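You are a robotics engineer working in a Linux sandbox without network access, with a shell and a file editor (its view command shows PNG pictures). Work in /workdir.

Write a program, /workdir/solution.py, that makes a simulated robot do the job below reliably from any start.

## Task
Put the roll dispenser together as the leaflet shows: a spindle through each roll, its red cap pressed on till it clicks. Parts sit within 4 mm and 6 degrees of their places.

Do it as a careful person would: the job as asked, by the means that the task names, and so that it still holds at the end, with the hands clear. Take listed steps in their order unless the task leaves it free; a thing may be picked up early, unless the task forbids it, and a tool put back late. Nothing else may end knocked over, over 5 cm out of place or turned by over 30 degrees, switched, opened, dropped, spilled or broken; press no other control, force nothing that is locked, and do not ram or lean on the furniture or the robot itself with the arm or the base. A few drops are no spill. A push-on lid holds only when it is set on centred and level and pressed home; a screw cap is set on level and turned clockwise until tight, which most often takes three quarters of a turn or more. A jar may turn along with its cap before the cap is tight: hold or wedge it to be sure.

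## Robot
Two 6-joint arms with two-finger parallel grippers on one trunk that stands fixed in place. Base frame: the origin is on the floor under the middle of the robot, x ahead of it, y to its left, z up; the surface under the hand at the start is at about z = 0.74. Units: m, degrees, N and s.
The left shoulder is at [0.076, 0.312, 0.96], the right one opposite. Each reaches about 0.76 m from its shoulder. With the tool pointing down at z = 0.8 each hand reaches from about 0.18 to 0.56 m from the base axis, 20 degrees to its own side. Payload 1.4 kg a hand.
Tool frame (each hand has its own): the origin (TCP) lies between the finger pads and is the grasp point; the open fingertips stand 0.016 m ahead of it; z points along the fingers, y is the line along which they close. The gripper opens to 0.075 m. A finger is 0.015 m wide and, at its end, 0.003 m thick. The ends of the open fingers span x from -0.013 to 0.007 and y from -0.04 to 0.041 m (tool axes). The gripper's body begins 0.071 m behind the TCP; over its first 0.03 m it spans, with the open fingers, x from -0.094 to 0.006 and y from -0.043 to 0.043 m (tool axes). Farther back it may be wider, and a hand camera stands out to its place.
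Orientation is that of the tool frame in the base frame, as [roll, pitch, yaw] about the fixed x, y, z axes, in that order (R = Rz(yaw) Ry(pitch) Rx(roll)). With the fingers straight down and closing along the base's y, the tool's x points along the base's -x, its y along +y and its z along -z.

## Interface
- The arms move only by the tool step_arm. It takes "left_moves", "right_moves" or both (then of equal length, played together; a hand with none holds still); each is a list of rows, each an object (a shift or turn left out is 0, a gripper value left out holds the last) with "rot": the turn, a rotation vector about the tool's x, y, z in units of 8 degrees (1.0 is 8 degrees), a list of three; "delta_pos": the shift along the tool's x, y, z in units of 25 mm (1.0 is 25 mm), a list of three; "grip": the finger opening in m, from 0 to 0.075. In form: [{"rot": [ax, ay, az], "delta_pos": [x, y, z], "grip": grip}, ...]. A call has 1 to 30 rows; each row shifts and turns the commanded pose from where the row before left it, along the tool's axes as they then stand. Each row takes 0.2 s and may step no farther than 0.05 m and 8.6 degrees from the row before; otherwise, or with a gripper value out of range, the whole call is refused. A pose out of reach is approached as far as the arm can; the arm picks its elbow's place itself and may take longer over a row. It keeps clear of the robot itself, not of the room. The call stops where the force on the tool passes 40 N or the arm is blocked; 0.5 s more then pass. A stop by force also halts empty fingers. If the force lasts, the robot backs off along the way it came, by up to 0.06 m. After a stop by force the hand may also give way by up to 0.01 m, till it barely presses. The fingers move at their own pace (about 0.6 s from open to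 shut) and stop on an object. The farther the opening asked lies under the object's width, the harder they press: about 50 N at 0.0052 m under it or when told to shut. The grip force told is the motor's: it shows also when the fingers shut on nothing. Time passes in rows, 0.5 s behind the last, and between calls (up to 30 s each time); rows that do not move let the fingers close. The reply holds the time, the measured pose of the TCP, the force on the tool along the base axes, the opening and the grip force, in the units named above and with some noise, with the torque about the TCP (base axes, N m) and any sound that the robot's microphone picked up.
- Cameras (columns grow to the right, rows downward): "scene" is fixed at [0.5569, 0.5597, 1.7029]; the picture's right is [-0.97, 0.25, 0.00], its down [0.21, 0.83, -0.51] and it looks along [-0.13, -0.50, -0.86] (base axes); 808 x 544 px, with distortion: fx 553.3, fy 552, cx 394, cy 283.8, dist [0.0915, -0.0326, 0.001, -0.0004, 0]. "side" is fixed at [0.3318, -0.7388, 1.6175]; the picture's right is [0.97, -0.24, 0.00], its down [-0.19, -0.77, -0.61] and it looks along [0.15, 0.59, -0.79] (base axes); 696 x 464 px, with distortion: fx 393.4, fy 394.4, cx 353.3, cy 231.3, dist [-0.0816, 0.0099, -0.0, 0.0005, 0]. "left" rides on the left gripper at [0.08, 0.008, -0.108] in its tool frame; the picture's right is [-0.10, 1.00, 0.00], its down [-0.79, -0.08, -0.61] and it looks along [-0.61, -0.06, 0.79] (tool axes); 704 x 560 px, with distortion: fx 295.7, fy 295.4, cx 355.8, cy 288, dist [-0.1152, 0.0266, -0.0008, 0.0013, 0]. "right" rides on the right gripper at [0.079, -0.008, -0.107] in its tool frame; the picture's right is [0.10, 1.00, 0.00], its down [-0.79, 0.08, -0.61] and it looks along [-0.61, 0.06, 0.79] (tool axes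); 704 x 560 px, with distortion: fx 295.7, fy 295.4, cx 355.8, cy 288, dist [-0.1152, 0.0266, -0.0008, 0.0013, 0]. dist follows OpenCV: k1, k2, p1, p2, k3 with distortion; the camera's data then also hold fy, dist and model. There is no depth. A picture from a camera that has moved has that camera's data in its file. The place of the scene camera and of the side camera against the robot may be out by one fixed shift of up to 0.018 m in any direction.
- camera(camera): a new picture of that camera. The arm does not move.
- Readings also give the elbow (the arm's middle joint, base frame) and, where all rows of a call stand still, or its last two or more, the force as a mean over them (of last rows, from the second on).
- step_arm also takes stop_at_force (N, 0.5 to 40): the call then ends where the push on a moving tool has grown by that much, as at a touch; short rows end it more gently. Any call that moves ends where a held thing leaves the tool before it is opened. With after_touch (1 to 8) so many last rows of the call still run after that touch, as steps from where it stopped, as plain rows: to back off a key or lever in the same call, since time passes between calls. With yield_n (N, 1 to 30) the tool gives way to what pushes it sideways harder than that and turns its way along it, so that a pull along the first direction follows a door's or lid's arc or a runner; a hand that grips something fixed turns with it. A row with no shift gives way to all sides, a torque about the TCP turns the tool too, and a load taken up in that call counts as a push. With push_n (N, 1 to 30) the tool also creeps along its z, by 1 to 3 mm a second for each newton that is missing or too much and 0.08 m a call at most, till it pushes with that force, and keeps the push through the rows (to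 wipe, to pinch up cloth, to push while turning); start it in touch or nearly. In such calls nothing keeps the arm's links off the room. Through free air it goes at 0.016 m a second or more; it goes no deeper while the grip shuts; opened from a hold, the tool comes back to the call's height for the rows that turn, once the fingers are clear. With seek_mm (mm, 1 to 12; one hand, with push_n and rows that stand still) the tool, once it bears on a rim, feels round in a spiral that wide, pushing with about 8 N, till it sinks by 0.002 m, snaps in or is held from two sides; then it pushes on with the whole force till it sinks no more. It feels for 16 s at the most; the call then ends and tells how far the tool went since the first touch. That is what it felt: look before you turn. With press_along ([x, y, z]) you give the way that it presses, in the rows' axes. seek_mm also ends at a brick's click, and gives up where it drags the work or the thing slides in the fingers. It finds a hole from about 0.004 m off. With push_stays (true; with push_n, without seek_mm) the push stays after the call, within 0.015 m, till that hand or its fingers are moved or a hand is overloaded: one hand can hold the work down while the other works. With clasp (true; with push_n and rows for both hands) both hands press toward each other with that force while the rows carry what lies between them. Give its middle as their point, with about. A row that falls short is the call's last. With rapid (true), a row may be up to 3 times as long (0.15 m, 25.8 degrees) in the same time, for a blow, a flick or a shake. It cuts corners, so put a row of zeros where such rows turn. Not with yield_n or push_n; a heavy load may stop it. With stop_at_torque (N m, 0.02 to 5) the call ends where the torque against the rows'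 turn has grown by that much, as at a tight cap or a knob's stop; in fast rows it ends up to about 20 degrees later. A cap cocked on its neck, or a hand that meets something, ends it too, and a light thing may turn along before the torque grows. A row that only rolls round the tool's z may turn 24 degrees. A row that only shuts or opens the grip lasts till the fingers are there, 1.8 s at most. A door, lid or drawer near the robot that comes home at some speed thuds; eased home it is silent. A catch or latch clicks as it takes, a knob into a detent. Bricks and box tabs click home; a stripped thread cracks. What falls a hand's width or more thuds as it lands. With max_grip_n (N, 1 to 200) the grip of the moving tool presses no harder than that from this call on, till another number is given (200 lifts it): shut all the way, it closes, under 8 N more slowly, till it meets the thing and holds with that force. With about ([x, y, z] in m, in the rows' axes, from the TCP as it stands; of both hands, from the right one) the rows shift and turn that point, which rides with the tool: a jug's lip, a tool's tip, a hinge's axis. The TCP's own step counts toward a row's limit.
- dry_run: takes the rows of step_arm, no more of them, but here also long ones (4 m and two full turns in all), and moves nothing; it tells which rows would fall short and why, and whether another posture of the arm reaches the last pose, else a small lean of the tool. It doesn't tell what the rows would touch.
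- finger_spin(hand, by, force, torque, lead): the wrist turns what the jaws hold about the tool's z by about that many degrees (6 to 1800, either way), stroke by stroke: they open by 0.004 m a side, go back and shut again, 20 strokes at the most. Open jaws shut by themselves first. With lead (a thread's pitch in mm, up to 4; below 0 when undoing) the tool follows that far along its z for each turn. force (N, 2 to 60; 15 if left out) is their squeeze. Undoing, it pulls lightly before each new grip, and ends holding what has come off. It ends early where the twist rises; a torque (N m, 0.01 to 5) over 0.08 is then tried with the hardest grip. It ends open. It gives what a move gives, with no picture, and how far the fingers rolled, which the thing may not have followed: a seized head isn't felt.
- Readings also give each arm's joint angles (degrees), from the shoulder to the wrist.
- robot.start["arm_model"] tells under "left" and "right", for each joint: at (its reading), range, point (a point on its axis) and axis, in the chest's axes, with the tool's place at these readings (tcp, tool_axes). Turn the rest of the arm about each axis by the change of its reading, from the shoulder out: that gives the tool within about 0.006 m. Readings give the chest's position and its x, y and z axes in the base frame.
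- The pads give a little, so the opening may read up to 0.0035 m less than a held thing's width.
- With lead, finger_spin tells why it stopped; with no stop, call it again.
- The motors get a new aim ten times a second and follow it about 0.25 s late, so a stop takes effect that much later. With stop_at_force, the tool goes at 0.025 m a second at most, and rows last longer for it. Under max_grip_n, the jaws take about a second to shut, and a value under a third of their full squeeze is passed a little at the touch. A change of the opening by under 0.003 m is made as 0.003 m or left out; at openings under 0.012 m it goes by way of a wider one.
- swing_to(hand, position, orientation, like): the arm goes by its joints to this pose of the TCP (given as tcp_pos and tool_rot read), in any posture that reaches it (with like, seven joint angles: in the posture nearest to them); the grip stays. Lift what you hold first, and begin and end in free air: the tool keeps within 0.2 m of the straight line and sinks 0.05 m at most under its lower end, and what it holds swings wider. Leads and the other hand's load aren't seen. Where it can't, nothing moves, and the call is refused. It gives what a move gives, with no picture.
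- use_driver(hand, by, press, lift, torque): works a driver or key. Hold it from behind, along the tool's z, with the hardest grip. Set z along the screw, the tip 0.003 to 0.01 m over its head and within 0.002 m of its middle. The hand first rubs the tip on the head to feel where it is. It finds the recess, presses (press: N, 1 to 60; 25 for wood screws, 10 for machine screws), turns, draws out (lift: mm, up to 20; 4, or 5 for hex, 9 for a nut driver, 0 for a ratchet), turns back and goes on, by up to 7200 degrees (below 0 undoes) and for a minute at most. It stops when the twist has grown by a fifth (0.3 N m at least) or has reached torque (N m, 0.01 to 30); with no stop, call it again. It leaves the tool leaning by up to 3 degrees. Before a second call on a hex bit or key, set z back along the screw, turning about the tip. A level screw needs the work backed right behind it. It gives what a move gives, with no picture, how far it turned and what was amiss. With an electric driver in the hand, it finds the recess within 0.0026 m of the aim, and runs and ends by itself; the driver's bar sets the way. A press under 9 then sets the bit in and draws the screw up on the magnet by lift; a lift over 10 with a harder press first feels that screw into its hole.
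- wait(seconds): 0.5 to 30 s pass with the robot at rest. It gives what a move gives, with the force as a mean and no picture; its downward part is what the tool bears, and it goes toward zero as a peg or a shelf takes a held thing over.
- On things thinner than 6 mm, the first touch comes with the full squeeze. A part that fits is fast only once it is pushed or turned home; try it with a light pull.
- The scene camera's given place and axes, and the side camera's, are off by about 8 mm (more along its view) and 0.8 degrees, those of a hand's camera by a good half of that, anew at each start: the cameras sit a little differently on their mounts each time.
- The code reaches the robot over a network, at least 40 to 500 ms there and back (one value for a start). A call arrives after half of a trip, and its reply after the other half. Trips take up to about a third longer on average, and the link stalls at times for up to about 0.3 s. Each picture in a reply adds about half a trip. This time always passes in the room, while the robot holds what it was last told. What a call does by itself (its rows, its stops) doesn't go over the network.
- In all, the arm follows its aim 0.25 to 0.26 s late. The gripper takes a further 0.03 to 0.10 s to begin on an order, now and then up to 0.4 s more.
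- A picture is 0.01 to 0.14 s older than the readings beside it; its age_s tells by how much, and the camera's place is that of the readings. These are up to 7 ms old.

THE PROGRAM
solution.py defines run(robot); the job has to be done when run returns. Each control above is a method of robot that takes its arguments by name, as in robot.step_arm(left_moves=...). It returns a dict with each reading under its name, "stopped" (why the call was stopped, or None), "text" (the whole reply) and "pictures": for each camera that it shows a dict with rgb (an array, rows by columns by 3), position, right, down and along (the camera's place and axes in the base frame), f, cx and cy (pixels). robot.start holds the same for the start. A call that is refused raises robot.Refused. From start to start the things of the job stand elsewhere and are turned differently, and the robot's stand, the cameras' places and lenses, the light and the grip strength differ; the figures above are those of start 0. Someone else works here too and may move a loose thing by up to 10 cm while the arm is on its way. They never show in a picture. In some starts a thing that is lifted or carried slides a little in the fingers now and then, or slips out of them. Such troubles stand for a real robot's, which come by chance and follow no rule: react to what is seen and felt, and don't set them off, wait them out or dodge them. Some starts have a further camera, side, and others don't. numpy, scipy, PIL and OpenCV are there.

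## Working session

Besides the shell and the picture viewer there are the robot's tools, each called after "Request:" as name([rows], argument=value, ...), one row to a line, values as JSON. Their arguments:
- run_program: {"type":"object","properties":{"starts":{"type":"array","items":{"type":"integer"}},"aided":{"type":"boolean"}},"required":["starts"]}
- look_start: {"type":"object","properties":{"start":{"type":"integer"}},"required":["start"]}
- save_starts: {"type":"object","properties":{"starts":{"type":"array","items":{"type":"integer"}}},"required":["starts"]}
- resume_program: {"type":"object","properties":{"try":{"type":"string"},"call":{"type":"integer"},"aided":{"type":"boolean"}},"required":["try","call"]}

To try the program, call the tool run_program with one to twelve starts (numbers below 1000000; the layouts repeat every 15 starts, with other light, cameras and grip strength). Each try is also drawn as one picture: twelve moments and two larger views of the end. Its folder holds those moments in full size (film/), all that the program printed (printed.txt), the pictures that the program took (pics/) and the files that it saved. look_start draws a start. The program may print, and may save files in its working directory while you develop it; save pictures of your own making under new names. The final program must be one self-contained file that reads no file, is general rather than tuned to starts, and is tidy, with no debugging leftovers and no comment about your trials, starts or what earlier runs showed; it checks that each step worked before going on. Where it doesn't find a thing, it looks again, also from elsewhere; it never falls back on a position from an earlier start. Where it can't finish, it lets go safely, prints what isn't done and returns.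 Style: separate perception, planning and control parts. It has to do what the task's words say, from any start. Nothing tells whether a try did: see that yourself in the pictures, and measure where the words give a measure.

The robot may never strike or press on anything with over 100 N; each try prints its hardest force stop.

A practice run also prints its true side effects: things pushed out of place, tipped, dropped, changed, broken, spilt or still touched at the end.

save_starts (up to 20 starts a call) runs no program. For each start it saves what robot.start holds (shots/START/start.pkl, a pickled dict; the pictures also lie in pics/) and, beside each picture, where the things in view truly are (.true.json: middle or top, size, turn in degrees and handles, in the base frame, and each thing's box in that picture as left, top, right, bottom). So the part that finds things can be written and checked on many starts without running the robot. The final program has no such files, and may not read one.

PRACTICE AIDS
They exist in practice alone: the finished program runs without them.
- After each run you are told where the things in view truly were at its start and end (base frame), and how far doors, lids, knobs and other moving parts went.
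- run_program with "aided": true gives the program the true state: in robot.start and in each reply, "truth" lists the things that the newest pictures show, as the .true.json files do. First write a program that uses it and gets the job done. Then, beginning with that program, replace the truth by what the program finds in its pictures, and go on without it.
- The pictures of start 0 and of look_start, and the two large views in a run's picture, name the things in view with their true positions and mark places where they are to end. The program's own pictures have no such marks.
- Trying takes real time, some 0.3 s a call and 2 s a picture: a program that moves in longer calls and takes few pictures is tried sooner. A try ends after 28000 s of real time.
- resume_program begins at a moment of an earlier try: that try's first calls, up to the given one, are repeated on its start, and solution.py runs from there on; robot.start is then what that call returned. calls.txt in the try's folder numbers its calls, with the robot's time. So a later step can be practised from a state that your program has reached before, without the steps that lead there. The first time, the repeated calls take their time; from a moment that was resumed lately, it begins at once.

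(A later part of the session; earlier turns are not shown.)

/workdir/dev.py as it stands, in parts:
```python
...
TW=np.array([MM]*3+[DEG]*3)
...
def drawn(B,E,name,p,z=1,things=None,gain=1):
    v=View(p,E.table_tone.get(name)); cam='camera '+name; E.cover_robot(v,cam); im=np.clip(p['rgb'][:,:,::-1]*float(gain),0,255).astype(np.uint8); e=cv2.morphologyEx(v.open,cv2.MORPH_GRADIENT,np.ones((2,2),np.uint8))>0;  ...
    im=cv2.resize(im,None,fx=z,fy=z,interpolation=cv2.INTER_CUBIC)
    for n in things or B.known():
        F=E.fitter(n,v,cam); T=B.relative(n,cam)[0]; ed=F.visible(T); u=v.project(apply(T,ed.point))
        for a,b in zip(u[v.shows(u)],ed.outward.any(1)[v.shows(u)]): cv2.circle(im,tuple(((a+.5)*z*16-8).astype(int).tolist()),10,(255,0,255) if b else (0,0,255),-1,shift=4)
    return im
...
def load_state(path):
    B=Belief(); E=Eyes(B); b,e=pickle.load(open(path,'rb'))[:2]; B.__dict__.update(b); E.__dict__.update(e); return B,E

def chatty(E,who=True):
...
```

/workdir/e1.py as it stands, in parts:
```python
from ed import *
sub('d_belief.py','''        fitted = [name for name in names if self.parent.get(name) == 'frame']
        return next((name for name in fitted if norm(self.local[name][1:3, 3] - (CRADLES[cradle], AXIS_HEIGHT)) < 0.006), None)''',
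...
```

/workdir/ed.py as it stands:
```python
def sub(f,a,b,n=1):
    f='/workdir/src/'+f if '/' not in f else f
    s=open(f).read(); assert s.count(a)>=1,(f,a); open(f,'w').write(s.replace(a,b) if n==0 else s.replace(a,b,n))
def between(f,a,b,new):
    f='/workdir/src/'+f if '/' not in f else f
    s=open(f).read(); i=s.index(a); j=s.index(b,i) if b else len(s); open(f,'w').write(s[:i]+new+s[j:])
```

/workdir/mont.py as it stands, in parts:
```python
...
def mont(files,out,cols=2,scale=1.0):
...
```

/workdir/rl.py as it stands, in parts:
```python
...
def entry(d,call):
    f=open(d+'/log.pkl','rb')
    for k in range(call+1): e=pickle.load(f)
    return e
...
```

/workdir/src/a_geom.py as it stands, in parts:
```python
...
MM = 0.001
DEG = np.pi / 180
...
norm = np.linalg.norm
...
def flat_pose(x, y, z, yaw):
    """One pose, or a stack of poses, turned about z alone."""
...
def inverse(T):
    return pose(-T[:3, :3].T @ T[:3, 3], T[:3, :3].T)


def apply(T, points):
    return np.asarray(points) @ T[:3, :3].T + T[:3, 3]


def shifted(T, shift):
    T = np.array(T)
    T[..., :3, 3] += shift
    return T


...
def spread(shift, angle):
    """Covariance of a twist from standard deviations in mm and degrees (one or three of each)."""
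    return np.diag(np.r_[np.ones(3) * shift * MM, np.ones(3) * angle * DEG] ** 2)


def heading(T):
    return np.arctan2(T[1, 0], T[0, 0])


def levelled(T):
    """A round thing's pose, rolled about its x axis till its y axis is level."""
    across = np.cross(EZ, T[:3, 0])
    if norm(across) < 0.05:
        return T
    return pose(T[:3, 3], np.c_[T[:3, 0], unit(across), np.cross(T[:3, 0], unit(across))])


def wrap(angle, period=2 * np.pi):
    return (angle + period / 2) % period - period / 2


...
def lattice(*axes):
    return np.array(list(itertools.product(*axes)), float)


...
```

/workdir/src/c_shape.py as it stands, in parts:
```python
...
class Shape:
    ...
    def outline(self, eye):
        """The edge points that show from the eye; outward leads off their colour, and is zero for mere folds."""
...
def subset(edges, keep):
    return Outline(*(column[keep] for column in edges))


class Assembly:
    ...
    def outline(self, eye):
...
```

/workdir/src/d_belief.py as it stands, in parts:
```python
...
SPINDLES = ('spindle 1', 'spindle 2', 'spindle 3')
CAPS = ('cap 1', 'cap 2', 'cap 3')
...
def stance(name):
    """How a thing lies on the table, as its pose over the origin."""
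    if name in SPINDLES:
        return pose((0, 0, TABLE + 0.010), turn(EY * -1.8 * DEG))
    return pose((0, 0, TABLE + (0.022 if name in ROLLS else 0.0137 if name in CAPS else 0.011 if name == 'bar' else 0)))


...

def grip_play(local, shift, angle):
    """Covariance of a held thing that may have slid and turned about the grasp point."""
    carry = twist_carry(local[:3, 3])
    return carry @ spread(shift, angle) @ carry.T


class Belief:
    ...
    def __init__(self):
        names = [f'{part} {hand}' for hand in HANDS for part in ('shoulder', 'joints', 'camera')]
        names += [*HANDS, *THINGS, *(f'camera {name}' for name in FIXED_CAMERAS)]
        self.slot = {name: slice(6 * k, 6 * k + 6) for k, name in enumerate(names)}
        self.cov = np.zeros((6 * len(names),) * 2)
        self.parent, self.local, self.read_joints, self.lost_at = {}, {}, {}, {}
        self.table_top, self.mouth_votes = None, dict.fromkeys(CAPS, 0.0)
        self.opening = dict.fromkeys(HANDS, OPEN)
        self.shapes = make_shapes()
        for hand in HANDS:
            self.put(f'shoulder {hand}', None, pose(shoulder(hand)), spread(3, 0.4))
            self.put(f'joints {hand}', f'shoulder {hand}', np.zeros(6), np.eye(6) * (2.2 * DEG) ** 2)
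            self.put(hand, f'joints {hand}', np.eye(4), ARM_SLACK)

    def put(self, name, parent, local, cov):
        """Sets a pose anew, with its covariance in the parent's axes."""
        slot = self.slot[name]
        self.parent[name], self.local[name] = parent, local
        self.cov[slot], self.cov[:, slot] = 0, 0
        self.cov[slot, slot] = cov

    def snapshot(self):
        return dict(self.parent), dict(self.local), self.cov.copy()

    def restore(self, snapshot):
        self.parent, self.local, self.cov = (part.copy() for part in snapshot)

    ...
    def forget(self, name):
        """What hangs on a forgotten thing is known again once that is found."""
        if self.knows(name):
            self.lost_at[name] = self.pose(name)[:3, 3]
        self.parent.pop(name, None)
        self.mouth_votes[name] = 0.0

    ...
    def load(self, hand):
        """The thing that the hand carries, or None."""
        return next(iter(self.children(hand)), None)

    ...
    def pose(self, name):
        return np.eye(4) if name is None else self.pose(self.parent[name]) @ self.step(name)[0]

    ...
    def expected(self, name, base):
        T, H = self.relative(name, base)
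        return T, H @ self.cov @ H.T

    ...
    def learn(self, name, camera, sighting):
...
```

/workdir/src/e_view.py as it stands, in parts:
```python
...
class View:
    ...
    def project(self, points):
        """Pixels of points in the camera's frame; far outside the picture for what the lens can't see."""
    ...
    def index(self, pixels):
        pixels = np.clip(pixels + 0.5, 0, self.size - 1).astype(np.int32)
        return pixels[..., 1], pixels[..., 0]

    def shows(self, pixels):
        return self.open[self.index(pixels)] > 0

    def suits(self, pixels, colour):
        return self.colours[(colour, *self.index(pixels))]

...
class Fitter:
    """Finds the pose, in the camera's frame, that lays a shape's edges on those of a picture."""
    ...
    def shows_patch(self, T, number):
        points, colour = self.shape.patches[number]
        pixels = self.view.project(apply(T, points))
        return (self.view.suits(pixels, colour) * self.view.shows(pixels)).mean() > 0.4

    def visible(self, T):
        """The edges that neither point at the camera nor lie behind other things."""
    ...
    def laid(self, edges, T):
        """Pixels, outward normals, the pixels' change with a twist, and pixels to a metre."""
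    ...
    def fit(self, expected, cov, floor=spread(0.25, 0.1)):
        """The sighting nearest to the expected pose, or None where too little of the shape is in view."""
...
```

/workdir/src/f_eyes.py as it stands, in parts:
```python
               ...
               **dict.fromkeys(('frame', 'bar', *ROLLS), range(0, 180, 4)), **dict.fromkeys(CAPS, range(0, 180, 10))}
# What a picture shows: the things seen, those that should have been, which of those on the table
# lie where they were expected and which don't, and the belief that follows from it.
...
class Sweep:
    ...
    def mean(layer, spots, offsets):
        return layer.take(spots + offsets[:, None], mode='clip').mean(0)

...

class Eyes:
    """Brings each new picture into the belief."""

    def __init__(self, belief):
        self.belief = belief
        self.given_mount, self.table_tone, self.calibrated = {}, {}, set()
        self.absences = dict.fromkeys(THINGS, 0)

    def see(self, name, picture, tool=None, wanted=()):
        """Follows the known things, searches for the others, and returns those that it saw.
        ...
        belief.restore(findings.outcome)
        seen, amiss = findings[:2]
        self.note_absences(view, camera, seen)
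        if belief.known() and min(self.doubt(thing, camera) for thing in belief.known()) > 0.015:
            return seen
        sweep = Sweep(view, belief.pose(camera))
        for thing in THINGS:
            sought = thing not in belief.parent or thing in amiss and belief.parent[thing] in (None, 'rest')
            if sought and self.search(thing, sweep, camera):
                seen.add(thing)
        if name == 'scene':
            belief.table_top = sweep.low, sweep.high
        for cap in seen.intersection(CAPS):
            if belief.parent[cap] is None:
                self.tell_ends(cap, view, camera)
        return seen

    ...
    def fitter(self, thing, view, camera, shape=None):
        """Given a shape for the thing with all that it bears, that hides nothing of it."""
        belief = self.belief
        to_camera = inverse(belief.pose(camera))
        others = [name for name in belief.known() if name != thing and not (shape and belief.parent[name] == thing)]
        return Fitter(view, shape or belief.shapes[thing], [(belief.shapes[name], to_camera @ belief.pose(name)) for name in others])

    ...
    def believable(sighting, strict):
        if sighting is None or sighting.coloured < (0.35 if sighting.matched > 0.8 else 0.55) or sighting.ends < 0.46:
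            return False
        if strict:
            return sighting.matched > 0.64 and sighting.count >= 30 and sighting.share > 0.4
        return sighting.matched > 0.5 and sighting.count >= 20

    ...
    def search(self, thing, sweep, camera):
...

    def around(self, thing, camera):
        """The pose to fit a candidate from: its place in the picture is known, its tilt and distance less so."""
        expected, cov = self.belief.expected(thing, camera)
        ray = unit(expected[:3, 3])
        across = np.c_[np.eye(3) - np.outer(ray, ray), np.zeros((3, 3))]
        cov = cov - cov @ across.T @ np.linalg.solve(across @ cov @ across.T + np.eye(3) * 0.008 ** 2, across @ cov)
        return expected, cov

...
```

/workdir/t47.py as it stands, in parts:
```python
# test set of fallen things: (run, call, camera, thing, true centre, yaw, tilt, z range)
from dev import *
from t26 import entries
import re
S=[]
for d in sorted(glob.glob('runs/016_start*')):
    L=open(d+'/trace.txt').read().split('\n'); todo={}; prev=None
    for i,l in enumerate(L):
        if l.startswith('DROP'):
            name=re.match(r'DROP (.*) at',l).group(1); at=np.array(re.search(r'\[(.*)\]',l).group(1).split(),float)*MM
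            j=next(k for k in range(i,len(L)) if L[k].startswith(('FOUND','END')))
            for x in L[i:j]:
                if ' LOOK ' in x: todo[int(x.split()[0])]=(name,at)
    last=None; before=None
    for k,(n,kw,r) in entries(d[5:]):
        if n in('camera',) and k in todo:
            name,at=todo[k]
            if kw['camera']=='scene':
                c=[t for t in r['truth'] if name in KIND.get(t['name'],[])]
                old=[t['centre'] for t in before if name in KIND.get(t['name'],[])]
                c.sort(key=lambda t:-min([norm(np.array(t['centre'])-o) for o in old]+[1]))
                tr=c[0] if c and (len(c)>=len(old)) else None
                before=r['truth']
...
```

View /workdir/v/a.png

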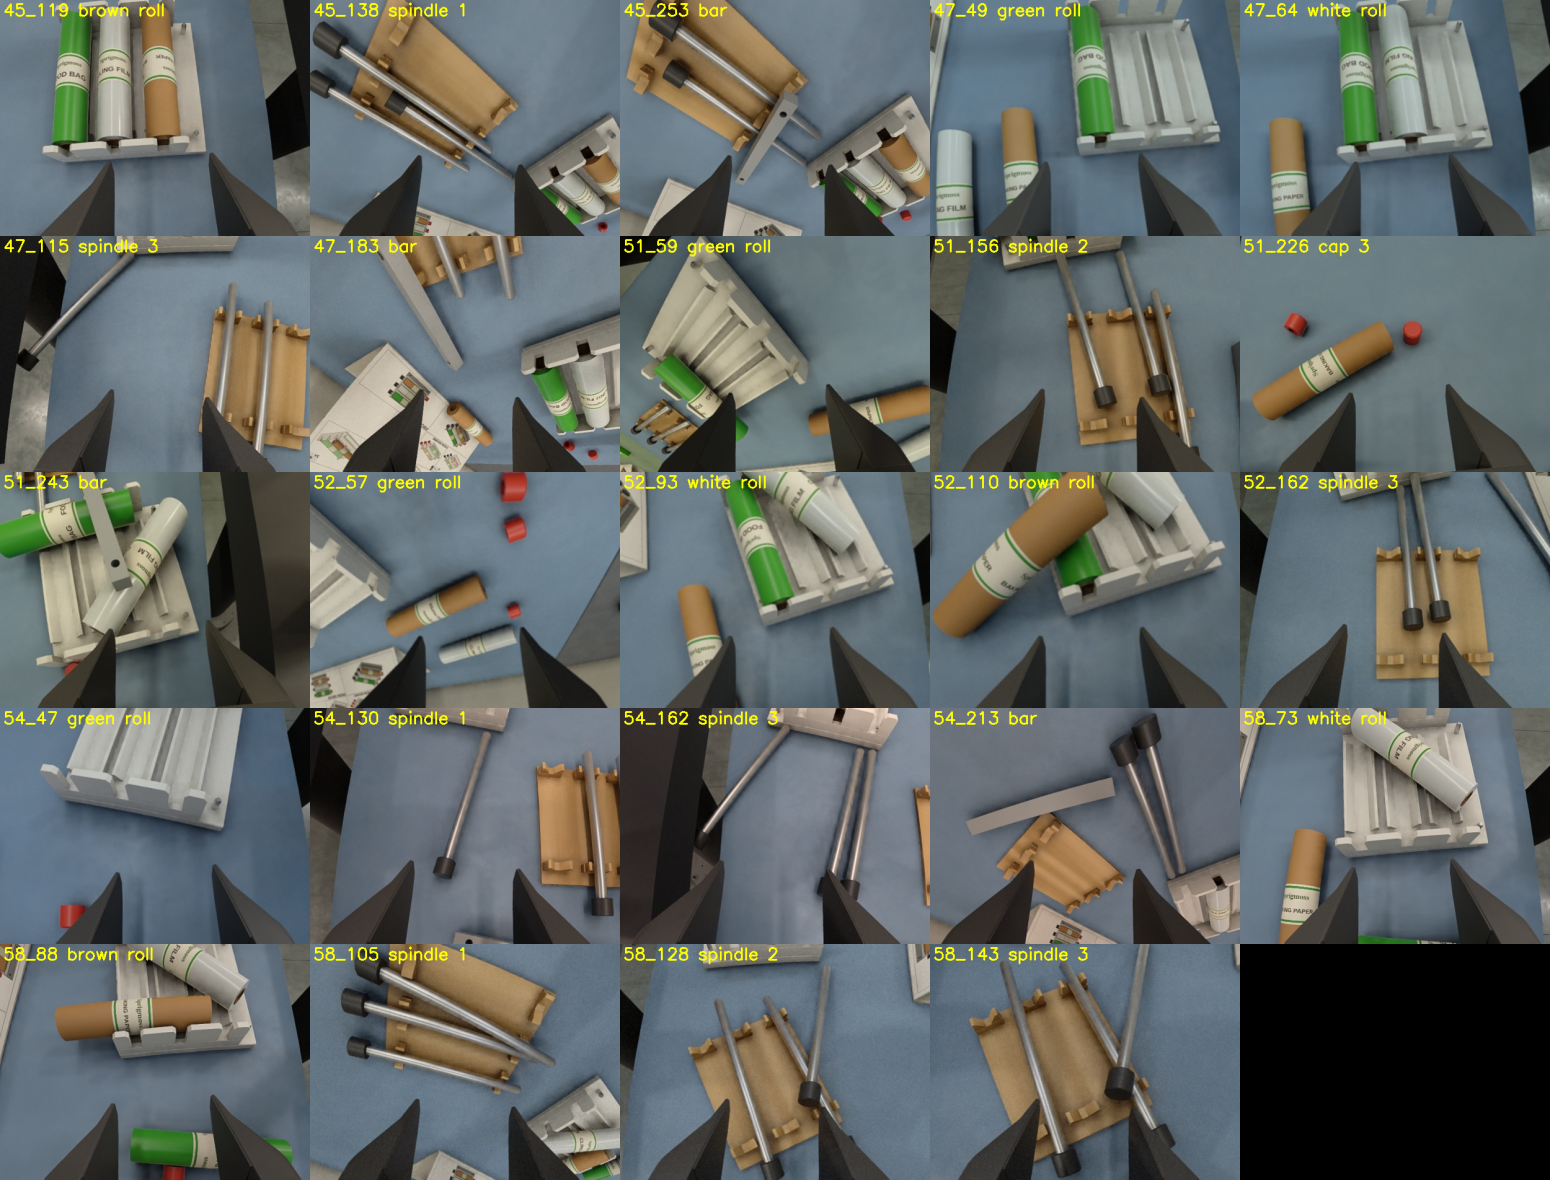

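```bash
cd /workdir && cat > e3.py <<'EOF'
from ed import *
sub('d_belief.py',"self.table_top, self.mouth_votes = None, dict.fromkeys(CAPS, 0.0)","self.table_top, self.mouth_votes, self.fallen = None, dict.fromkeys(CAPS, 0.0), set()")
sub('d_belief.py','''def grip_play(''','''def tumbled(T):
    """Covariance of a long thing that may lie aslant on other things."""
    axes = np.kron(np.diag((1, 0)), np.eye(3)) + np.kron(np.diag((0, 1)), levelled(T)[:3, :3])
    return axes @ spread((12, 12, 14), (20, 10, 6)) @ axes.T


def grip_play(''')
sub('f_eyes.py','''class Eyes:
''','''class Hunt:
    """Searches round a point for a long thing that may lie on others, by the edges that no known thing explains."""
    SHIFTS = lattice(*[np.arange(-0.16, 0.161, 0.005)] * 2, [0])

    def __init__(self, fitter, camera):
        self.fitter, self.to_camera, view = fitter, inverse(camera), fitter.view
        known = np.zeros_like(view.open)
        for shape, T in fitter.others:
            others = [other for other in fitter.others if other[1] is not T]
            known[view.index(view.project(apply(T, Fitter(view, shape, others).visible(T).point)))] = 1
        self.strange = view.open * (1 - cv2.dilate(known, np.ones((5, 5), np.uint8)))
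        slopes = [cv2.Sobel(view.contrast, cv2.CV_32F, 1 - k, k) / 8 for k in (0, 1)]
        angles = np.arange(12) * np.pi / 12
        across = np.array([norm(slopes[0] * np.cos(angle) + slopes[1] * np.sin(angle), axis=2) for angle in angles])
        clear = np.maximum(across - np.roll(across, 6, 0), 0) * self.strange
        self.edges = np.array([cv2.GaussianBlur(cv2.dilate(layer / (layer + 2), np.ones((3, 3))), (0, 0), 1.5) for layer in clear])

    def candidates(self, lies, count=8):
        view, found = self.fitter.view, []
        for lie in lies:
            T = self.to_camera @ lie
            edges = self.fitter.shape.outline(inverse(T)[:3, 3])
            edges = subset(edges, edges.outward.any(1))
            edges = subset(edges, self.fitter.random.permutation(len(edges.point))[:40])
            normals = self.fitter.laid(edges, T)[1]
            pixels = view.project(apply(T, edges.point) + self.SHIFTS[:, None] @ self.to_camera[:3, :3].T)
            bins = np.round(np.arctan2(normals[:, 1], normals[:, 0]) * 12 / np.pi).astype(int) % 12
            inside, outside = (view.suits(pixels + way * normals, edges.colour) * view.shows(pixels) for way in (-3, 3))
            scores = (self.edges[(bins, *view.index(pixels))] + 0.4 * inside - 0.2 * outside).mean(1)
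            found += [(scores[k], shifted(lie, self.SHIFTS[k])) for k in np.argsort(-scores)[:5]]
        chosen = []
        for _, T in sorted(found, key=lambda entry: -entry[0]):
            if len(chosen) < count and all(norm(apply(T, ENDS) - apply(other, ENDS), axis=1).max() > 0.03 for other in chosen):
                chosen.append(T)
        return chosen

    def is_new(self, T):
        """Whether most of the edges of the thing at this pose, in the camera's frame, are not those of known things."""
        pixels = self.fitter.view.project(apply(T, self.fitter.visible(T).point))
        return self.strange[self.fitter.view.index(pixels)].mean() > 0.45


class Eyes:
''')
sub('f_eyes.py','''# What a picture shows:''','''ENDS = ((-0.1, 0, 0), (0.1, 0, 0))
# What a picture shows:''')
sub('f_eyes.py','''            if sought and self.search(thing, sweep, camera):''','''            if sought and (self.hunt if thing in belief.fallen - set(CAPS) else self.search)(thing, sweep, camera):''')
sub('f_eyes.py','''    def around(self, thing, camera):''','''    def hunt(self, thing, sweep, camera):
        """The same for a long thing that has fallen, and may lie anyhow."""
        belief, before = self.belief, self.belief.snapshot()
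        belief.forget(thing)
        hunt, middle = Hunt(self.fitter(thing, sweep.view, camera), belief.pose(camera)), belief.lost_at[thing]
        yaws = np.arange(0, 360 if thing in SPINDLES else 180, 5) * DEG
        lies = flat_pose(*middle[:2], stance(thing)[2, 3] + 0.02, yaws)
        places = hunt.candidates(lies) + sweep.candidates(belief.shapes[thing], stance(thing), yaws, 3)
        found = [entry for T in places if (entry := self.try_fallen(thing, T, hunt, camera))]
        if not found:
            belief.restore(before)
            return False
        sighting, T = max(found, key=lambda entry: entry[0].evidence)
        belief.put(thing, None, T, 4 * tumbled(T))
        belief.learn(thing, camera, sighting)
        return True

    def try_fallen(self, thing, T, hunt, camera):
        belief = self.belief
        for least in (0.3, 0.45, 0.68):
            belief.put(thing, None, T, tumbled(T))
            sighting = hunt.fitter.fit(*self.around(thing, camera))
            if sighting is None or sighting.matched < least:
                return None
            T = belief.pose(camera) @ sighting.pose
            if sighting.matched > 0.8:
                break
        whole = thing not in SPINDLES or hunt.fitter.shows_patch(sighting.pose, 1)
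        low = -0.02 < T[2, 3] - stance(thing)[2, 3] < 0.09
        return (sighting, T) if whole and low and self.believable(sighting, True) and hunt.is_new(sighting.pose) else None

    def around(self, thing, camera):''')
open('t48.py','w').write('''
from dev import *
S=pickle.load(open('fallen/set.pkl','rb')); sel=sys.argv[1:]; ims=[]; stats={}
for n,(d,k,cam,name,at,tr) in enumerate(S):
    tag=f'{d[-2:]}_{k}'
    if sel[0] in('0','1'):
        if n%2!=int(sel[0]) or name in CAPS: continue
    elif tag not in sel: continue
    p=pickle.load(open(f'fallen/{tag}.pkl','rb')); B,E=load_state(f'{d}/pre{k}.pkl'); B.fallen={name}
    B.forget(name); B.lost_at[name]=at
    if sel[0] not in('0','1'): chatty(E,[name])
    t=time.process_time(); seen=E.see(cam,p,None,[name]); t=time.process_time()-t
    out='-'
    if name in seen:
        T=B.pose(name); sd=np.sqrt(np.diag(B.expected(name,'frame')[1]))/TW
        out='%s sdz%.0f'%((T[:3,3]/MM).round() if tr is None else ((T[:3,3]-tr['centre'])/MM).round(),sd[2])
        if tr: out+=' yaw%d pitch%d'%(wrap(heading(T)/DEG-tr['yaw']+(90 if name in SPINDLES else 0),180),np.arcsin(T[2,0])/DEG)
    print(tag,cam[:2],name,tr and (tr['centre'],tr['tilt']),out,'%.0fs'%t,flush=True)
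    if sel[0] not in('0','1'): ims.append(drawn(B,E,cam,p,1.3,[name] if name in seen else ['frame']))
if ims: mont(ims,'v/a.png',2,0.8)
''')
EOF
python3 e3.py && export OMP_NUM_THREADS=1 OPENBLAS_NUM_THREADS=1 && (python3 t48.py 0 > o0.txt 2>&1 & python3 t48.py 1 > o1.txt 2>&1; wait; sort -t_ -k1,1n -k2,2n o0.txt o1.txt | cut -c1-130)
```

```text
45_58 sc green roll ([0.507, 0.062, 0.79], 17) [-6. -3. -6.] sdz6 yaw1 pitch16 7s
45_59 si green roll ([0.507, 0.062, 0.79], 17) [  1.  14. -10.] sdz11 yaw0 pitch16 6s
45_116 sc brown roll ([0.348, 0.036, 0.776], 64) [-16. -19. -19.] sdz12 yaw1 pitch-1 9s
45_117 si brown roll ([0.348, 0.036, 0.776], 64) - 7s
45_119 le brown roll ([0.348, 0.036, 0.776], 64) - 9s
45_135 sc spindle 1 ([0.498, -0.216, 0.754], 93) [  0. -66.  18.] sdz13 yaw0 pitch-10 10s
45_136 si spindle 1 ([0.498, -0.216, 0.754], 93) [  4.  22. -15.] sdz19 yaw-4 pitch-23 11s
45_138 ri spindle 1 ([0.498, -0.216, 0.754], 93) [-7.  3.  3.] sdz3 yaw3 pitch4 13s
45_151 sc spindle 2 ([0.443, -0.245, 0.759], 95) [ -0. -42.  10.] sdz13 yaw9 pitch-10 12s
45_152 si spindle 2 ([0.443, -0.245, 0.759], 95) - 11s
45_166 sc spindle 3 ([-0.081, -0.451, 0.011], 92) - 11s
45_167 si spindle 3 ([-0.081, -0.451, 0.011], 92) - 10s
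45_169 ri spindle 3 ([-0.081, -0.451, 0.011], 92) [528. 211. 740.] sdz9 yaw66 pitch2 14s
45_235 sc bar ([0.538, -0.398, 0.757], 12) [-0. 32. 17.] sdz10 yaw-3 pitch0 10s
45_236 si bar ([0.538, -0.398, 0.757], 12) [ 1.  5. -6.] sdz19 yaw0 pitch2 9s
45_250 sc bar ([0.517, -0.183, 0.768], 9) [-2.  3. -0.] sdz11 yaw0 pitch-8 10s
45_251 si bar ([0.517, -0.183, 0.768], 9) [-6.  2. -1.] sdz18 yaw-1 pitch-6 9s
45_253 ri bar ([0.517, -0.183, 0.768], 9) [-3.  4. -2.] sdz4 yaw0 pitch-8 16s
47_46 sc green roll ([0.435, 0.052, 0.776], 24) - 10s
47_47 si green roll ([0.435, 0.052, 0.776], 24) - 8s
47_49 le green roll ([0.435, 0.052, 0.776], 24) - 8s
47_61 sc white roll ([0.374, 0.043, 0.776], 12) - 10s
47_62 si white roll ([0.374, 0.043, 0.776], 12) - 9s
47_64 le white roll ([0.374, 0.043, 0.776], 12) - 10s
47_76 sc brown roll ([0.68, 0.147, 0.762], 155) [ 2. 13. -7.] sdz10 yaw0 pitch0 10s
47_77 si brown roll ([0.68, 0.147, 0.762], 155) [ -5.  -6. -12.] sdz10 yaw0 pitch0 9s
47_95 sc spindle 1 ([0.438, -0.284, 0.761], 90) - 15s
47_96 si spindle 1 ([0.438, -0.284, 0.761], 90) [ 54. -19.   9.] sdz15 yaw0 pitch-1 10s
47_112 sc spindle 3 ([0.212, -0.187, 0.747], 90) - 12s
47_113 si spindle 3 ([0.212, -0.187, 0.747], 90) - 11s
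47_115 ri spindle 3 ([0.212, -0.187, 0.747], 90) - 14s
47_180 sc bar ([0.576, -0.18, 0.765], 36) - 7s
47_181 si bar ([0.576, -0.18, 0.765], 36) [-0. 12.  8.] sdz16 yaw0 pitch-5 10s
47_183 ri bar ([0.576, -0.18, 0.765], 36) [-2. 11. -4.] sdz4 yaw-1 pitch-7 12s
51_56 sc green roll ([0.389, 0.155, 0.786], 45) [ 25.  12. -14.] sdz8 yaw-1 pitch-1 8s
51_57 si green roll ([0.389, 0.155, 0.786], 45) [ 16.   9. -11.] sdz7 yaw0 pitch0 6s
51_59 le green roll ([0.389, 0.155, 0.786], 45) [20.  1. -1.] sdz3 yaw-1 pitch0 10s
51_91 sc brown roll ([0.496, 0.389, 0.762], 23) [27. 11. -9.] sdz11 yaw0 pitch0 7s
51_92 si brown roll ([0.496, 0.389, 0.762], 23) [ 20.  12. -10.] sdz13 yaw0 pitch0 6s
51_134 sc spindle 1 ([0.479, -0.015, 0.754], 93) [16. -3. 13.] sdz15 yaw-3 pitch5 11s
51_135 si spindle 1 ([0.479, -0.015, 0.754], 93) [24. -5. 18.] sdz18 yaw0 pitch5 11s
51_153 sc spindle 2 ([0.389, -0.035, 0.761], 89) [ 20. -21.  20.] sdz20 yaw-10 pitch20 13s
51_154 si spindle 2 ([0.389, -0.035, 0.761], 89) [18.  4. -3.] sdz23 yaw-1 pitch-2 11s
51_156 ri spindle 2 ([0.389, -0.035, 0.761], 89) - 18s
51_168 sc spindle 3 ([0.519, -0.11, 0.761], 90) [-28.  89.  14.] sdz15 yaw1 pitch6 15s
51_169 si spindle 3 ([0.519, -0.11, 0.761], 90) [-112.   72.  -11.] sdz20 yaw12 pitch8 14s
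51_240 sc bar ([0.33, 0.161, 0.819], 0) [-21. 104. -60.] sdz18 yaw-49 pitch-1 8s
51_241 si bar ([0.33, 0.161, 0.819], 0) - 7s
51_243 le bar ([0.33, 0.161, 0.819], 0) - 10s
52_54 sc green roll ([0.584, 0.761, 0.762], 163) - 7s
52_55 si green roll ([0.584, 0.761, 0.762], 163) - 7s
52_57 le green roll ([0.584, 0.761, 0.762], 163) [13. -2.  0.] sdz3 yaw0 pitch0 8s
52_90 sc white roll ([0.434, 0.069, 0.801], 93) - 9s
52_91 si white roll ([0.434, 0.069, 0.801], 93) [ 2. -8. -9.] sdz5 yaw0 pitch-13 9s
52_93 le white roll ([0.434, 0.069, 0.801], 93) [ 98. -32. -44.] sdz4 yaw-34 pitch20 10s
52_107 sc brown roll ([0.529, 0.208, 0.797], 52) [ 12.   9. -14.] sdz14 yaw0 pitch-21 10s
52_108 si brown roll ([0.529, 0.208, 0.797], 52) [ 9. -4. -0.] sdz11 yaw0 pitch19 8s
52_110 le brown roll ([0.529, 0.208, 0.797], 52) [ 8. -4. -0.] sdz1 yaw0 pitch-21 9s
52_126 sc spindle 1 ([0.677, -0.072, 0.751], 92) [ -2. -16.  19.] sdz17 yaw1 pitch3 11s
52_127 si spindle 1 ([0.677, -0.072, 0.751], 92) [13.  7. 24.] sdz20 yaw0 pitch-3 13s
52_142 sc spindle 2 ([0.503, -0.131, 0.761], 90) - 12s
52_143 si spindle 2 ([0.503, -0.131, 0.761], 90) [ 6. -0.  9.] sdz19 yaw-1 pitch-1 9s
52_159 sc spindle 3 ([0.469, -0.142, 0.754], 93) [35.  3. 12.] sdz22 yaw2 pitch-6 12s
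52_160 si spindle 3 ([0.469, -0.142, 0.754], 93) [38. -3. 14.] sdz20 yaw0 pitch-8 10s
52_162 ri spindle 3 ([0.469, -0.142, 0.754], 93) [35.  5.  6.] sdz4 yaw2 pitch4 16s
52_208 sc bar ([0.289, -0.091, 0.039], 164) [382.  23. 714.] sdz17 yaw-21 pitch4 11s
52_209 si bar ([0.289, -0.091, 0.039], 164) [207.   3. 747.] sdz19 yaw-63 pitch31 9s
52_211 le bar ([0.289, -0.091, 0.039], 164) - 10s
54_44 sc green roll ([0.298, 0.954, 0.762], 80) - 7s
54_45 si green roll ([0.298, 0.954, 0.762], 80) - 7s
54_47 le green roll ([0.298, 0.954, 0.762], 80) - 7s
54_61 sc white roll ([0.713, 0.322, 0.762], 52) [14. -5. -3.] sdz6 yaw0 pitch0 12s
54_62 si white roll ([0.713, 0.322, 0.762], 52) [ 21.  12. -16.] sdz10 yaw0 pitch1 7s
54_93 sc brown roll ([0.223, 0.142, 0.773], 141) [ 9. 13. 28.] sdz19 yaw-14 pitch31 8s
54_94 si brown roll ([0.223, 0.142, 0.773], 141) [ 12. -15.  12.] sdz12 yaw-4 pitch-15 9s
54_127 sc spindle 1 ([0.383, -0.143, 0.751], 92) [ -5. -38.  14.] sdz18 yaw5 pitch-18 8s
54_128 si spindle 1 ([0.383, -0.143, 0.751], 92) - 10s
54_130 ri spindle 1 ([0.383, -0.143, 0.751], 92) [11. -7.  6.] sdz2 yaw-4 pitch3 10s
54_142 sc spindle 2 ([0.36, -0.136, 0.751], 92) [ -9. -54.   7.] sdz18 yaw13 pitch-22 8s
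54_143 si spindle 2 ([0.36, -0.136, 0.751], 92) - 12s
54_159 sc spindle 3 ([0.21, -0.079, 0.747], 90) - 8s
54_160 si spindle 3 ([0.21, -0.079, 0.747], 90) - 9s
54_162 ri spindle 3 ([0.21, -0.079, 0.747], 90) - 9s
54_210 sc bar ([0.494, -0.292, 0.753], 70) [ 20. -17.  -7.] sdz16 yaw-2 pitch3 9s
54_211 si bar ([0.494, -0.292, 0.753], 70) - 6s
54_213 ri bar ([0.494, -0.292, 0.753], 70) - 10s
58_42 sc green roll ([0.397, 0.359, 0.762], 111) - 6s
58_43 si green roll ([0.397, 0.359, 0.762], 111) [-7. -5.  9.] sdz13 yaw1 pitch1 6s
58_70 sc white roll ([0.425, 0.085, 0.786], 180) - 10s
58_71 si white roll ([0.425, 0.085, 0.786], 180) - 8s
58_73 le white roll ([0.425, 0.085, 0.786], 180) [-3.  1.  1.] sdz1 yaw0 pitch0 10s
58_85 sc brown roll ([0.494, 0.182, 0.786], 23) [-2. -0. -2.] sdz4 yaw0 pitch0 8s
58_86 si brown roll ([0.494, 0.182, 0.786], 23) [ 0.  5. -7.] sdz16 yaw0 pitch0 6s
58_88 le brown roll ([0.494, 0.182, 0.786], 23) [-2. -0. -1.] sdz1 yaw0 pitch0 8s
58_102 sc spindle 1 ([0.418, -0.25, 0.765], 85) [-6.  5. 10.] sdz19 yaw-56 pitch-6 10s
58_103 si spindle 1 ([0.418, -0.25, 0.765], 85) - 11s
58_105 ri spindle 1 ([0.418, -0.25, 0.765], 85) - 13s
58_125 sc spindle 2 ([0.524, -0.153, 0.763], 97) [-4.  1.  6.] sdz18 yaw-8 pitch5 14s
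58_126 si spindle 2 ([0.524, -0.153, 0.763], 97) - 11s
58_128 ri spindle 2 ([0.524, -0.153, 0.763], 97) [-4. -4.  6.] sdz3 yaw-9 pitch8 19s
58_140 sc spindle 3 ([0.536, -0.17, 0.763], 97) [-5.  3.  9.] sdz18 yaw0 pitch4 14s
58_141 si spindle 3 ([0.536, -0.17, 0.763], 97) - 13s
58_143 ri spindle 3 ([0.536, -0.17, 0.763], 97) [-26. -64. -20.] sdz3 yaw41 pitch-11 18s
58_201 sc bar ([0.64, -0.278, 0.765], 7) [-4.  1.  4.] sdz12 yaw10 pitch2 9s
58_202 si bar ([0.64, -0.278, 0.765], 7) [-1. -4.  6.] sdz22 yaw0 pitch-10 7s
```

```bash
cd /workdir; wc -l src/*.py; cat src/a_geom.py src/b_kin.py
```

```text
   135 src/a_geom.py
    81 src/b_kin.py
   282 src/c_shape.py
   212 src/d_belief.py
   208 src/e_view.py
   438 src/f_eyes.py
   249 src/g_plan.py
   310 src/h_work.py
   164 src/i_arms.py
   246 src/j_hands.py
   443 src/k_job.py
     2 src/l_run.py
   104 src/x_dev.py
    44 src/y_drop.py
  2918 total
"""Assembles the roll dispenser: three rolls, three spindles, three caps and the guide bar.

The parts of this file: geometry, kinematics, shapes, perception, planning, control, the job.
Lengths are in metres and angles in radians; poses are 4 x 4 matrices in the base frame.
"""
import functools
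import itertools
from collections import namedtuple

import cv2
import numpy as np
from scipy.spatial import ConvexHull, cKDTree
from scipy.spatial.transform import Rotation

# ======================================================================================
# Geometry
# ======================================================================================
MM = 0.001
DEG = np.pi / 180
EX, EY, EZ = np.eye(3)
TABLE = 0.74
norm = np.linalg.norm


def unit(v):
    v = np.asarray(v, float)
    return v / np.maximum(norm(v, axis=-1, keepdims=True), 1e-12)


def turn(vector):
    """Rotation matrix of a rotation vector."""
    return cv2.Rodrigues(np.asarray(vector, float))[0]


def turn_vector(R):
    return Rotation.from_matrix(R).as_rotvec()


def pose(p=(0, 0, 0), R=None):
    T = np.eye(4)
    T[:3, 3] = p
    if R is not None:
        T[:3, :3] = R
    return T


def spun(vector):
    return pose(R=turn(vector))


HALF_TURN = spun(EZ * np.pi)
BOTH_WAYS = (np.eye(4), HALF_TURN)


def flat_pose(x, y, z, yaw):
    """One pose, or a stack of poses, turned about z alone."""
    x, y, z, yaw = np.broadcast_arrays(x, y, z, yaw)
    T = np.tile(np.eye(4), (*x.shape, 1, 1))
    T[..., :3, 3] = np.stack([x, y, z], -1)
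    T[..., 0, :2], T[..., 1, :2] = np.stack([np.cos(yaw), -np.sin(yaw)], -1), np.stack([np.sin(yaw), np.cos(yaw)], -1)
    return T


def inverse(T):
    return pose(-T[:3, :3].T @ T[:3, 3], T[:3, :3].T)


def apply(T, points):
    return np.asarray(points) @ T[:3, :3].T + T[:3, 3]


def shifted(T, shift):
    T = np.array(T)
    T[..., :3, 3] += shift
    return T


def nudged(T, twist):
    """T shifted by twist[:3] and turned about its own origin by twist[3:] (outer axes)."""
    return pose(T[:3, 3] + twist[:3], turn(twist[3:]) @ T[:3, :3])


def twist_between(A, B):
    """The twist with nudged(A, twist) == B."""
    return np.r_[B[:3, 3] - A[:3, 3], turn_vector(B[:3, :3] @ A[:3, :3].T)]


def twist_turn(R):
    """The matrix that turns both halves of a twist."""
    return np.kron(np.eye(2), R)


def twist_carry(lever):
    """The matrix that gives a rigid body's twist at a point that lies by the lever from its origin."""
    M = np.eye(6)
    M[:3, 3:] = np.cross(np.eye(3), lever).T
    return M


def spread(shift, angle):
    """Covariance of a twist from standard deviations in mm and degrees (one or three of each)."""
    return np.diag(np.r_[np.ones(3) * shift * MM, np.ones(3) * angle * DEG] ** 2)


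def heading(T):
    return np.arctan2(T[1, 0], T[0, 0])


def levelled(T):
    """A round thing's pose, rolled about its x axis till its y axis is level."""
    across = np.cross(EZ, T[:3, 0])
    if norm(across) < 0.05:
        return T
    return pose(T[:3, 3], np.c_[T[:3, 0], unit(across), np.cross(T[:3, 0], unit(across))])


def wrap(angle, period=2 * np.pi):
    return (angle + period / 2) % period - period / 2


def ramp(value, low, high):
    return np.clip((value - low) / (high - low), 0, 1)


def lattice(*axes):
    return np.array(list(itertools.product(*axes)), float)


def line_of_poses(A, B, step, angle_step=6 * DEG):
    """Evenly spaced poses from A (left out) to B."""
    twist = twist_between(A, B)
    count = max(1, int(np.ceil(max(norm(twist[:3]) / step, norm(twist[3:]) / angle_step))))
    return [nudged(A, twist * k / count) for k in range(1, count + 1)]


# ======================================================================================
# Kinematics
# ======================================================================================
SIDE = {'left': 1.0, 'right': -1.0}
HANDS = tuple(SIDE)
OTHER = {'left': 'right', 'right': 'left'}
SHOULDER_OFFSET, UPPER_ARM, FOREARM, WRIST_DROP = 0.02, 0.264, (0.245, 0.06), 0.074
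ELBOW_KINK = np.arctan2(FOREARM[1], FOREARM[0])
WRIST_IN_TOOL = np.array([-0.044, 0.0, -0.1663])
TOOL_DOWN = np.diag([-1.0, 1.0, -1.0])
JOINT_LOW = np.array([-110, -60, 2, -88, -88, -118]) * DEG
JOINT_HIGH = np.array([110, 118, 175, 88, 88, 118]) * DEG
JOINT_STIFFNESS = np.array([200.0, 200.0, 200.0, 11.0, 11.0, 11.0])
ARM_RADIUS, OPEN = 0.045, 0.075


def shoulder(hand):
    return np.array([0.06, 0.3 * SIDE[hand], 0.96])


def chain(q):
    """The tool's pose, and a point on and the direction of each joint's axis, seen from the shoulder."""
    R = turn(EZ * q[0])
    pitch_axis = R[:, 1]
    points = [np.zeros(3), R[:, 0] * SHOULDER_OFFSET]
    R = R @ turn(EY * q[1])
    points.append(points[-1] + R[:, 2] * UPPER_ARM)
    R = R @ turn(EY * (q[2] - np.pi / 2))
    points.append(points[-1] + R[:, 0] * FOREARM[0] + R[:, 2] * FOREARM[1])
    R = R @ turn(EY * (q[3] - np.pi / 2))
    wrist, yaw_axis = points[-1] - R[:, 2] * WRIST_DROP, R[:, 0]
    R = R @ turn(EX * q[4])
    roll_axis = R[:, 2]
    R = R @ turn(EZ * q[5]) @ TOOL_DOWN
    axes = [EZ, pitch_axis, pitch_axis, pitch_axis, yaw_axis, roll_axis]
    return pose(wrist - R @ WRIST_IN_TOOL, R), np.array(points + [wrist, wrist]), np.array(axes)


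def solve_joints(T):
    """Joint angles for one pose or a stack of poses seen from the shoulder (elbow straight if too far)."""
    R = T[..., :3, :3]
    w = T[..., :3, 3] + R @ WRIST_IN_TOOL
    q1 = np.arctan2(w[..., 1], w[..., 0])
    out = np.stack([np.cos(q1), np.sin(q1), 0 * q1], -1)
    up = -R[..., :, 2]
    q5 = np.arcsin(np.clip(-(up * np.cross(EZ, out)).sum(-1), -1, 1))
    lean = np.arctan2((up * out).sum(-1), up[..., 2])
    yaw_axis = out * np.cos(lean)[..., None] - EZ * np.sin(lean)[..., None]
    q6 = np.arctan2((-R[..., :, 0] * np.cross(up, yaw_axis)).sum(-1), (-R[..., :, 0] * yaw_axis).sum(-1))
    r = np.hypot(w[..., 0], w[..., 1]) - SHOULDER_OFFSET + WRIST_DROP * np.sin(lean)
    z = w[..., 2] + WRIST_DROP * np.cos(lean)
    fore = np.hypot(*FOREARM)
    bend = np.arccos(np.clip((r * r + z * z - UPPER_ARM ** 2 - fore ** 2) / (2 * UPPER_ARM * fore), -1, 1))
    q2 = np.arctan2(r, z) - np.arctan2(fore * np.sin(bend), UPPER_ARM + fore * np.cos(bend))
    q3 = bend + ELBOW_KINK
    return np.stack([q1, q2, q3, lean + np.pi - q2 - q3, q5, q6], -1)


def joint_room(q):
    """How far the joints stay from their limits and the elbow from being straight."""
    return np.minimum(np.minimum(q - JOINT_LOW, JOINT_HIGH - q).min(-1), (q[..., 2] - ELBOW_KINK - 14 * DEG) / 2)


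def mount_gap(tools):
    """Roughly how far the hand stays, at each of the poses, from the platform and the arms' feet."""
    corners = np.array([(104, 0, -116), (0, 45, -85), (0, -45, -85), (-94, 45, -85), (-94, -45, -85), (-44, 0, -166)])
    x, y, z = np.moveaxis(tools[..., :3, :3] @ corners.T * MM + tools[..., :3, 3:], -2, 0)
    gaps = np.maximum(np.minimum(np.maximum(x - 0.17, z - 0.86), x - 0.11), np.abs(y) - 0.44)
    return (gaps - (0, 0, 0, 0, 0, 0.04)).min(-1)


def arm_balls(points):
    """Centres of balls that cover an arm down to its wrist."""
    return np.vstack([np.linspace(a, b, count) for a, b, count in zip(points[1:], points[2:], (6, 6, 3))])


def tool_turn(azimuth=0.0, lean=0.0, spin=0.0):
    """Fingers down, spun about their axis, then leant outward along the given azimuth."""
    return turn(EZ * azimuth) @ turn(EY * -lean) @ turn(EZ * spin) @ TOOL_DOWN
```

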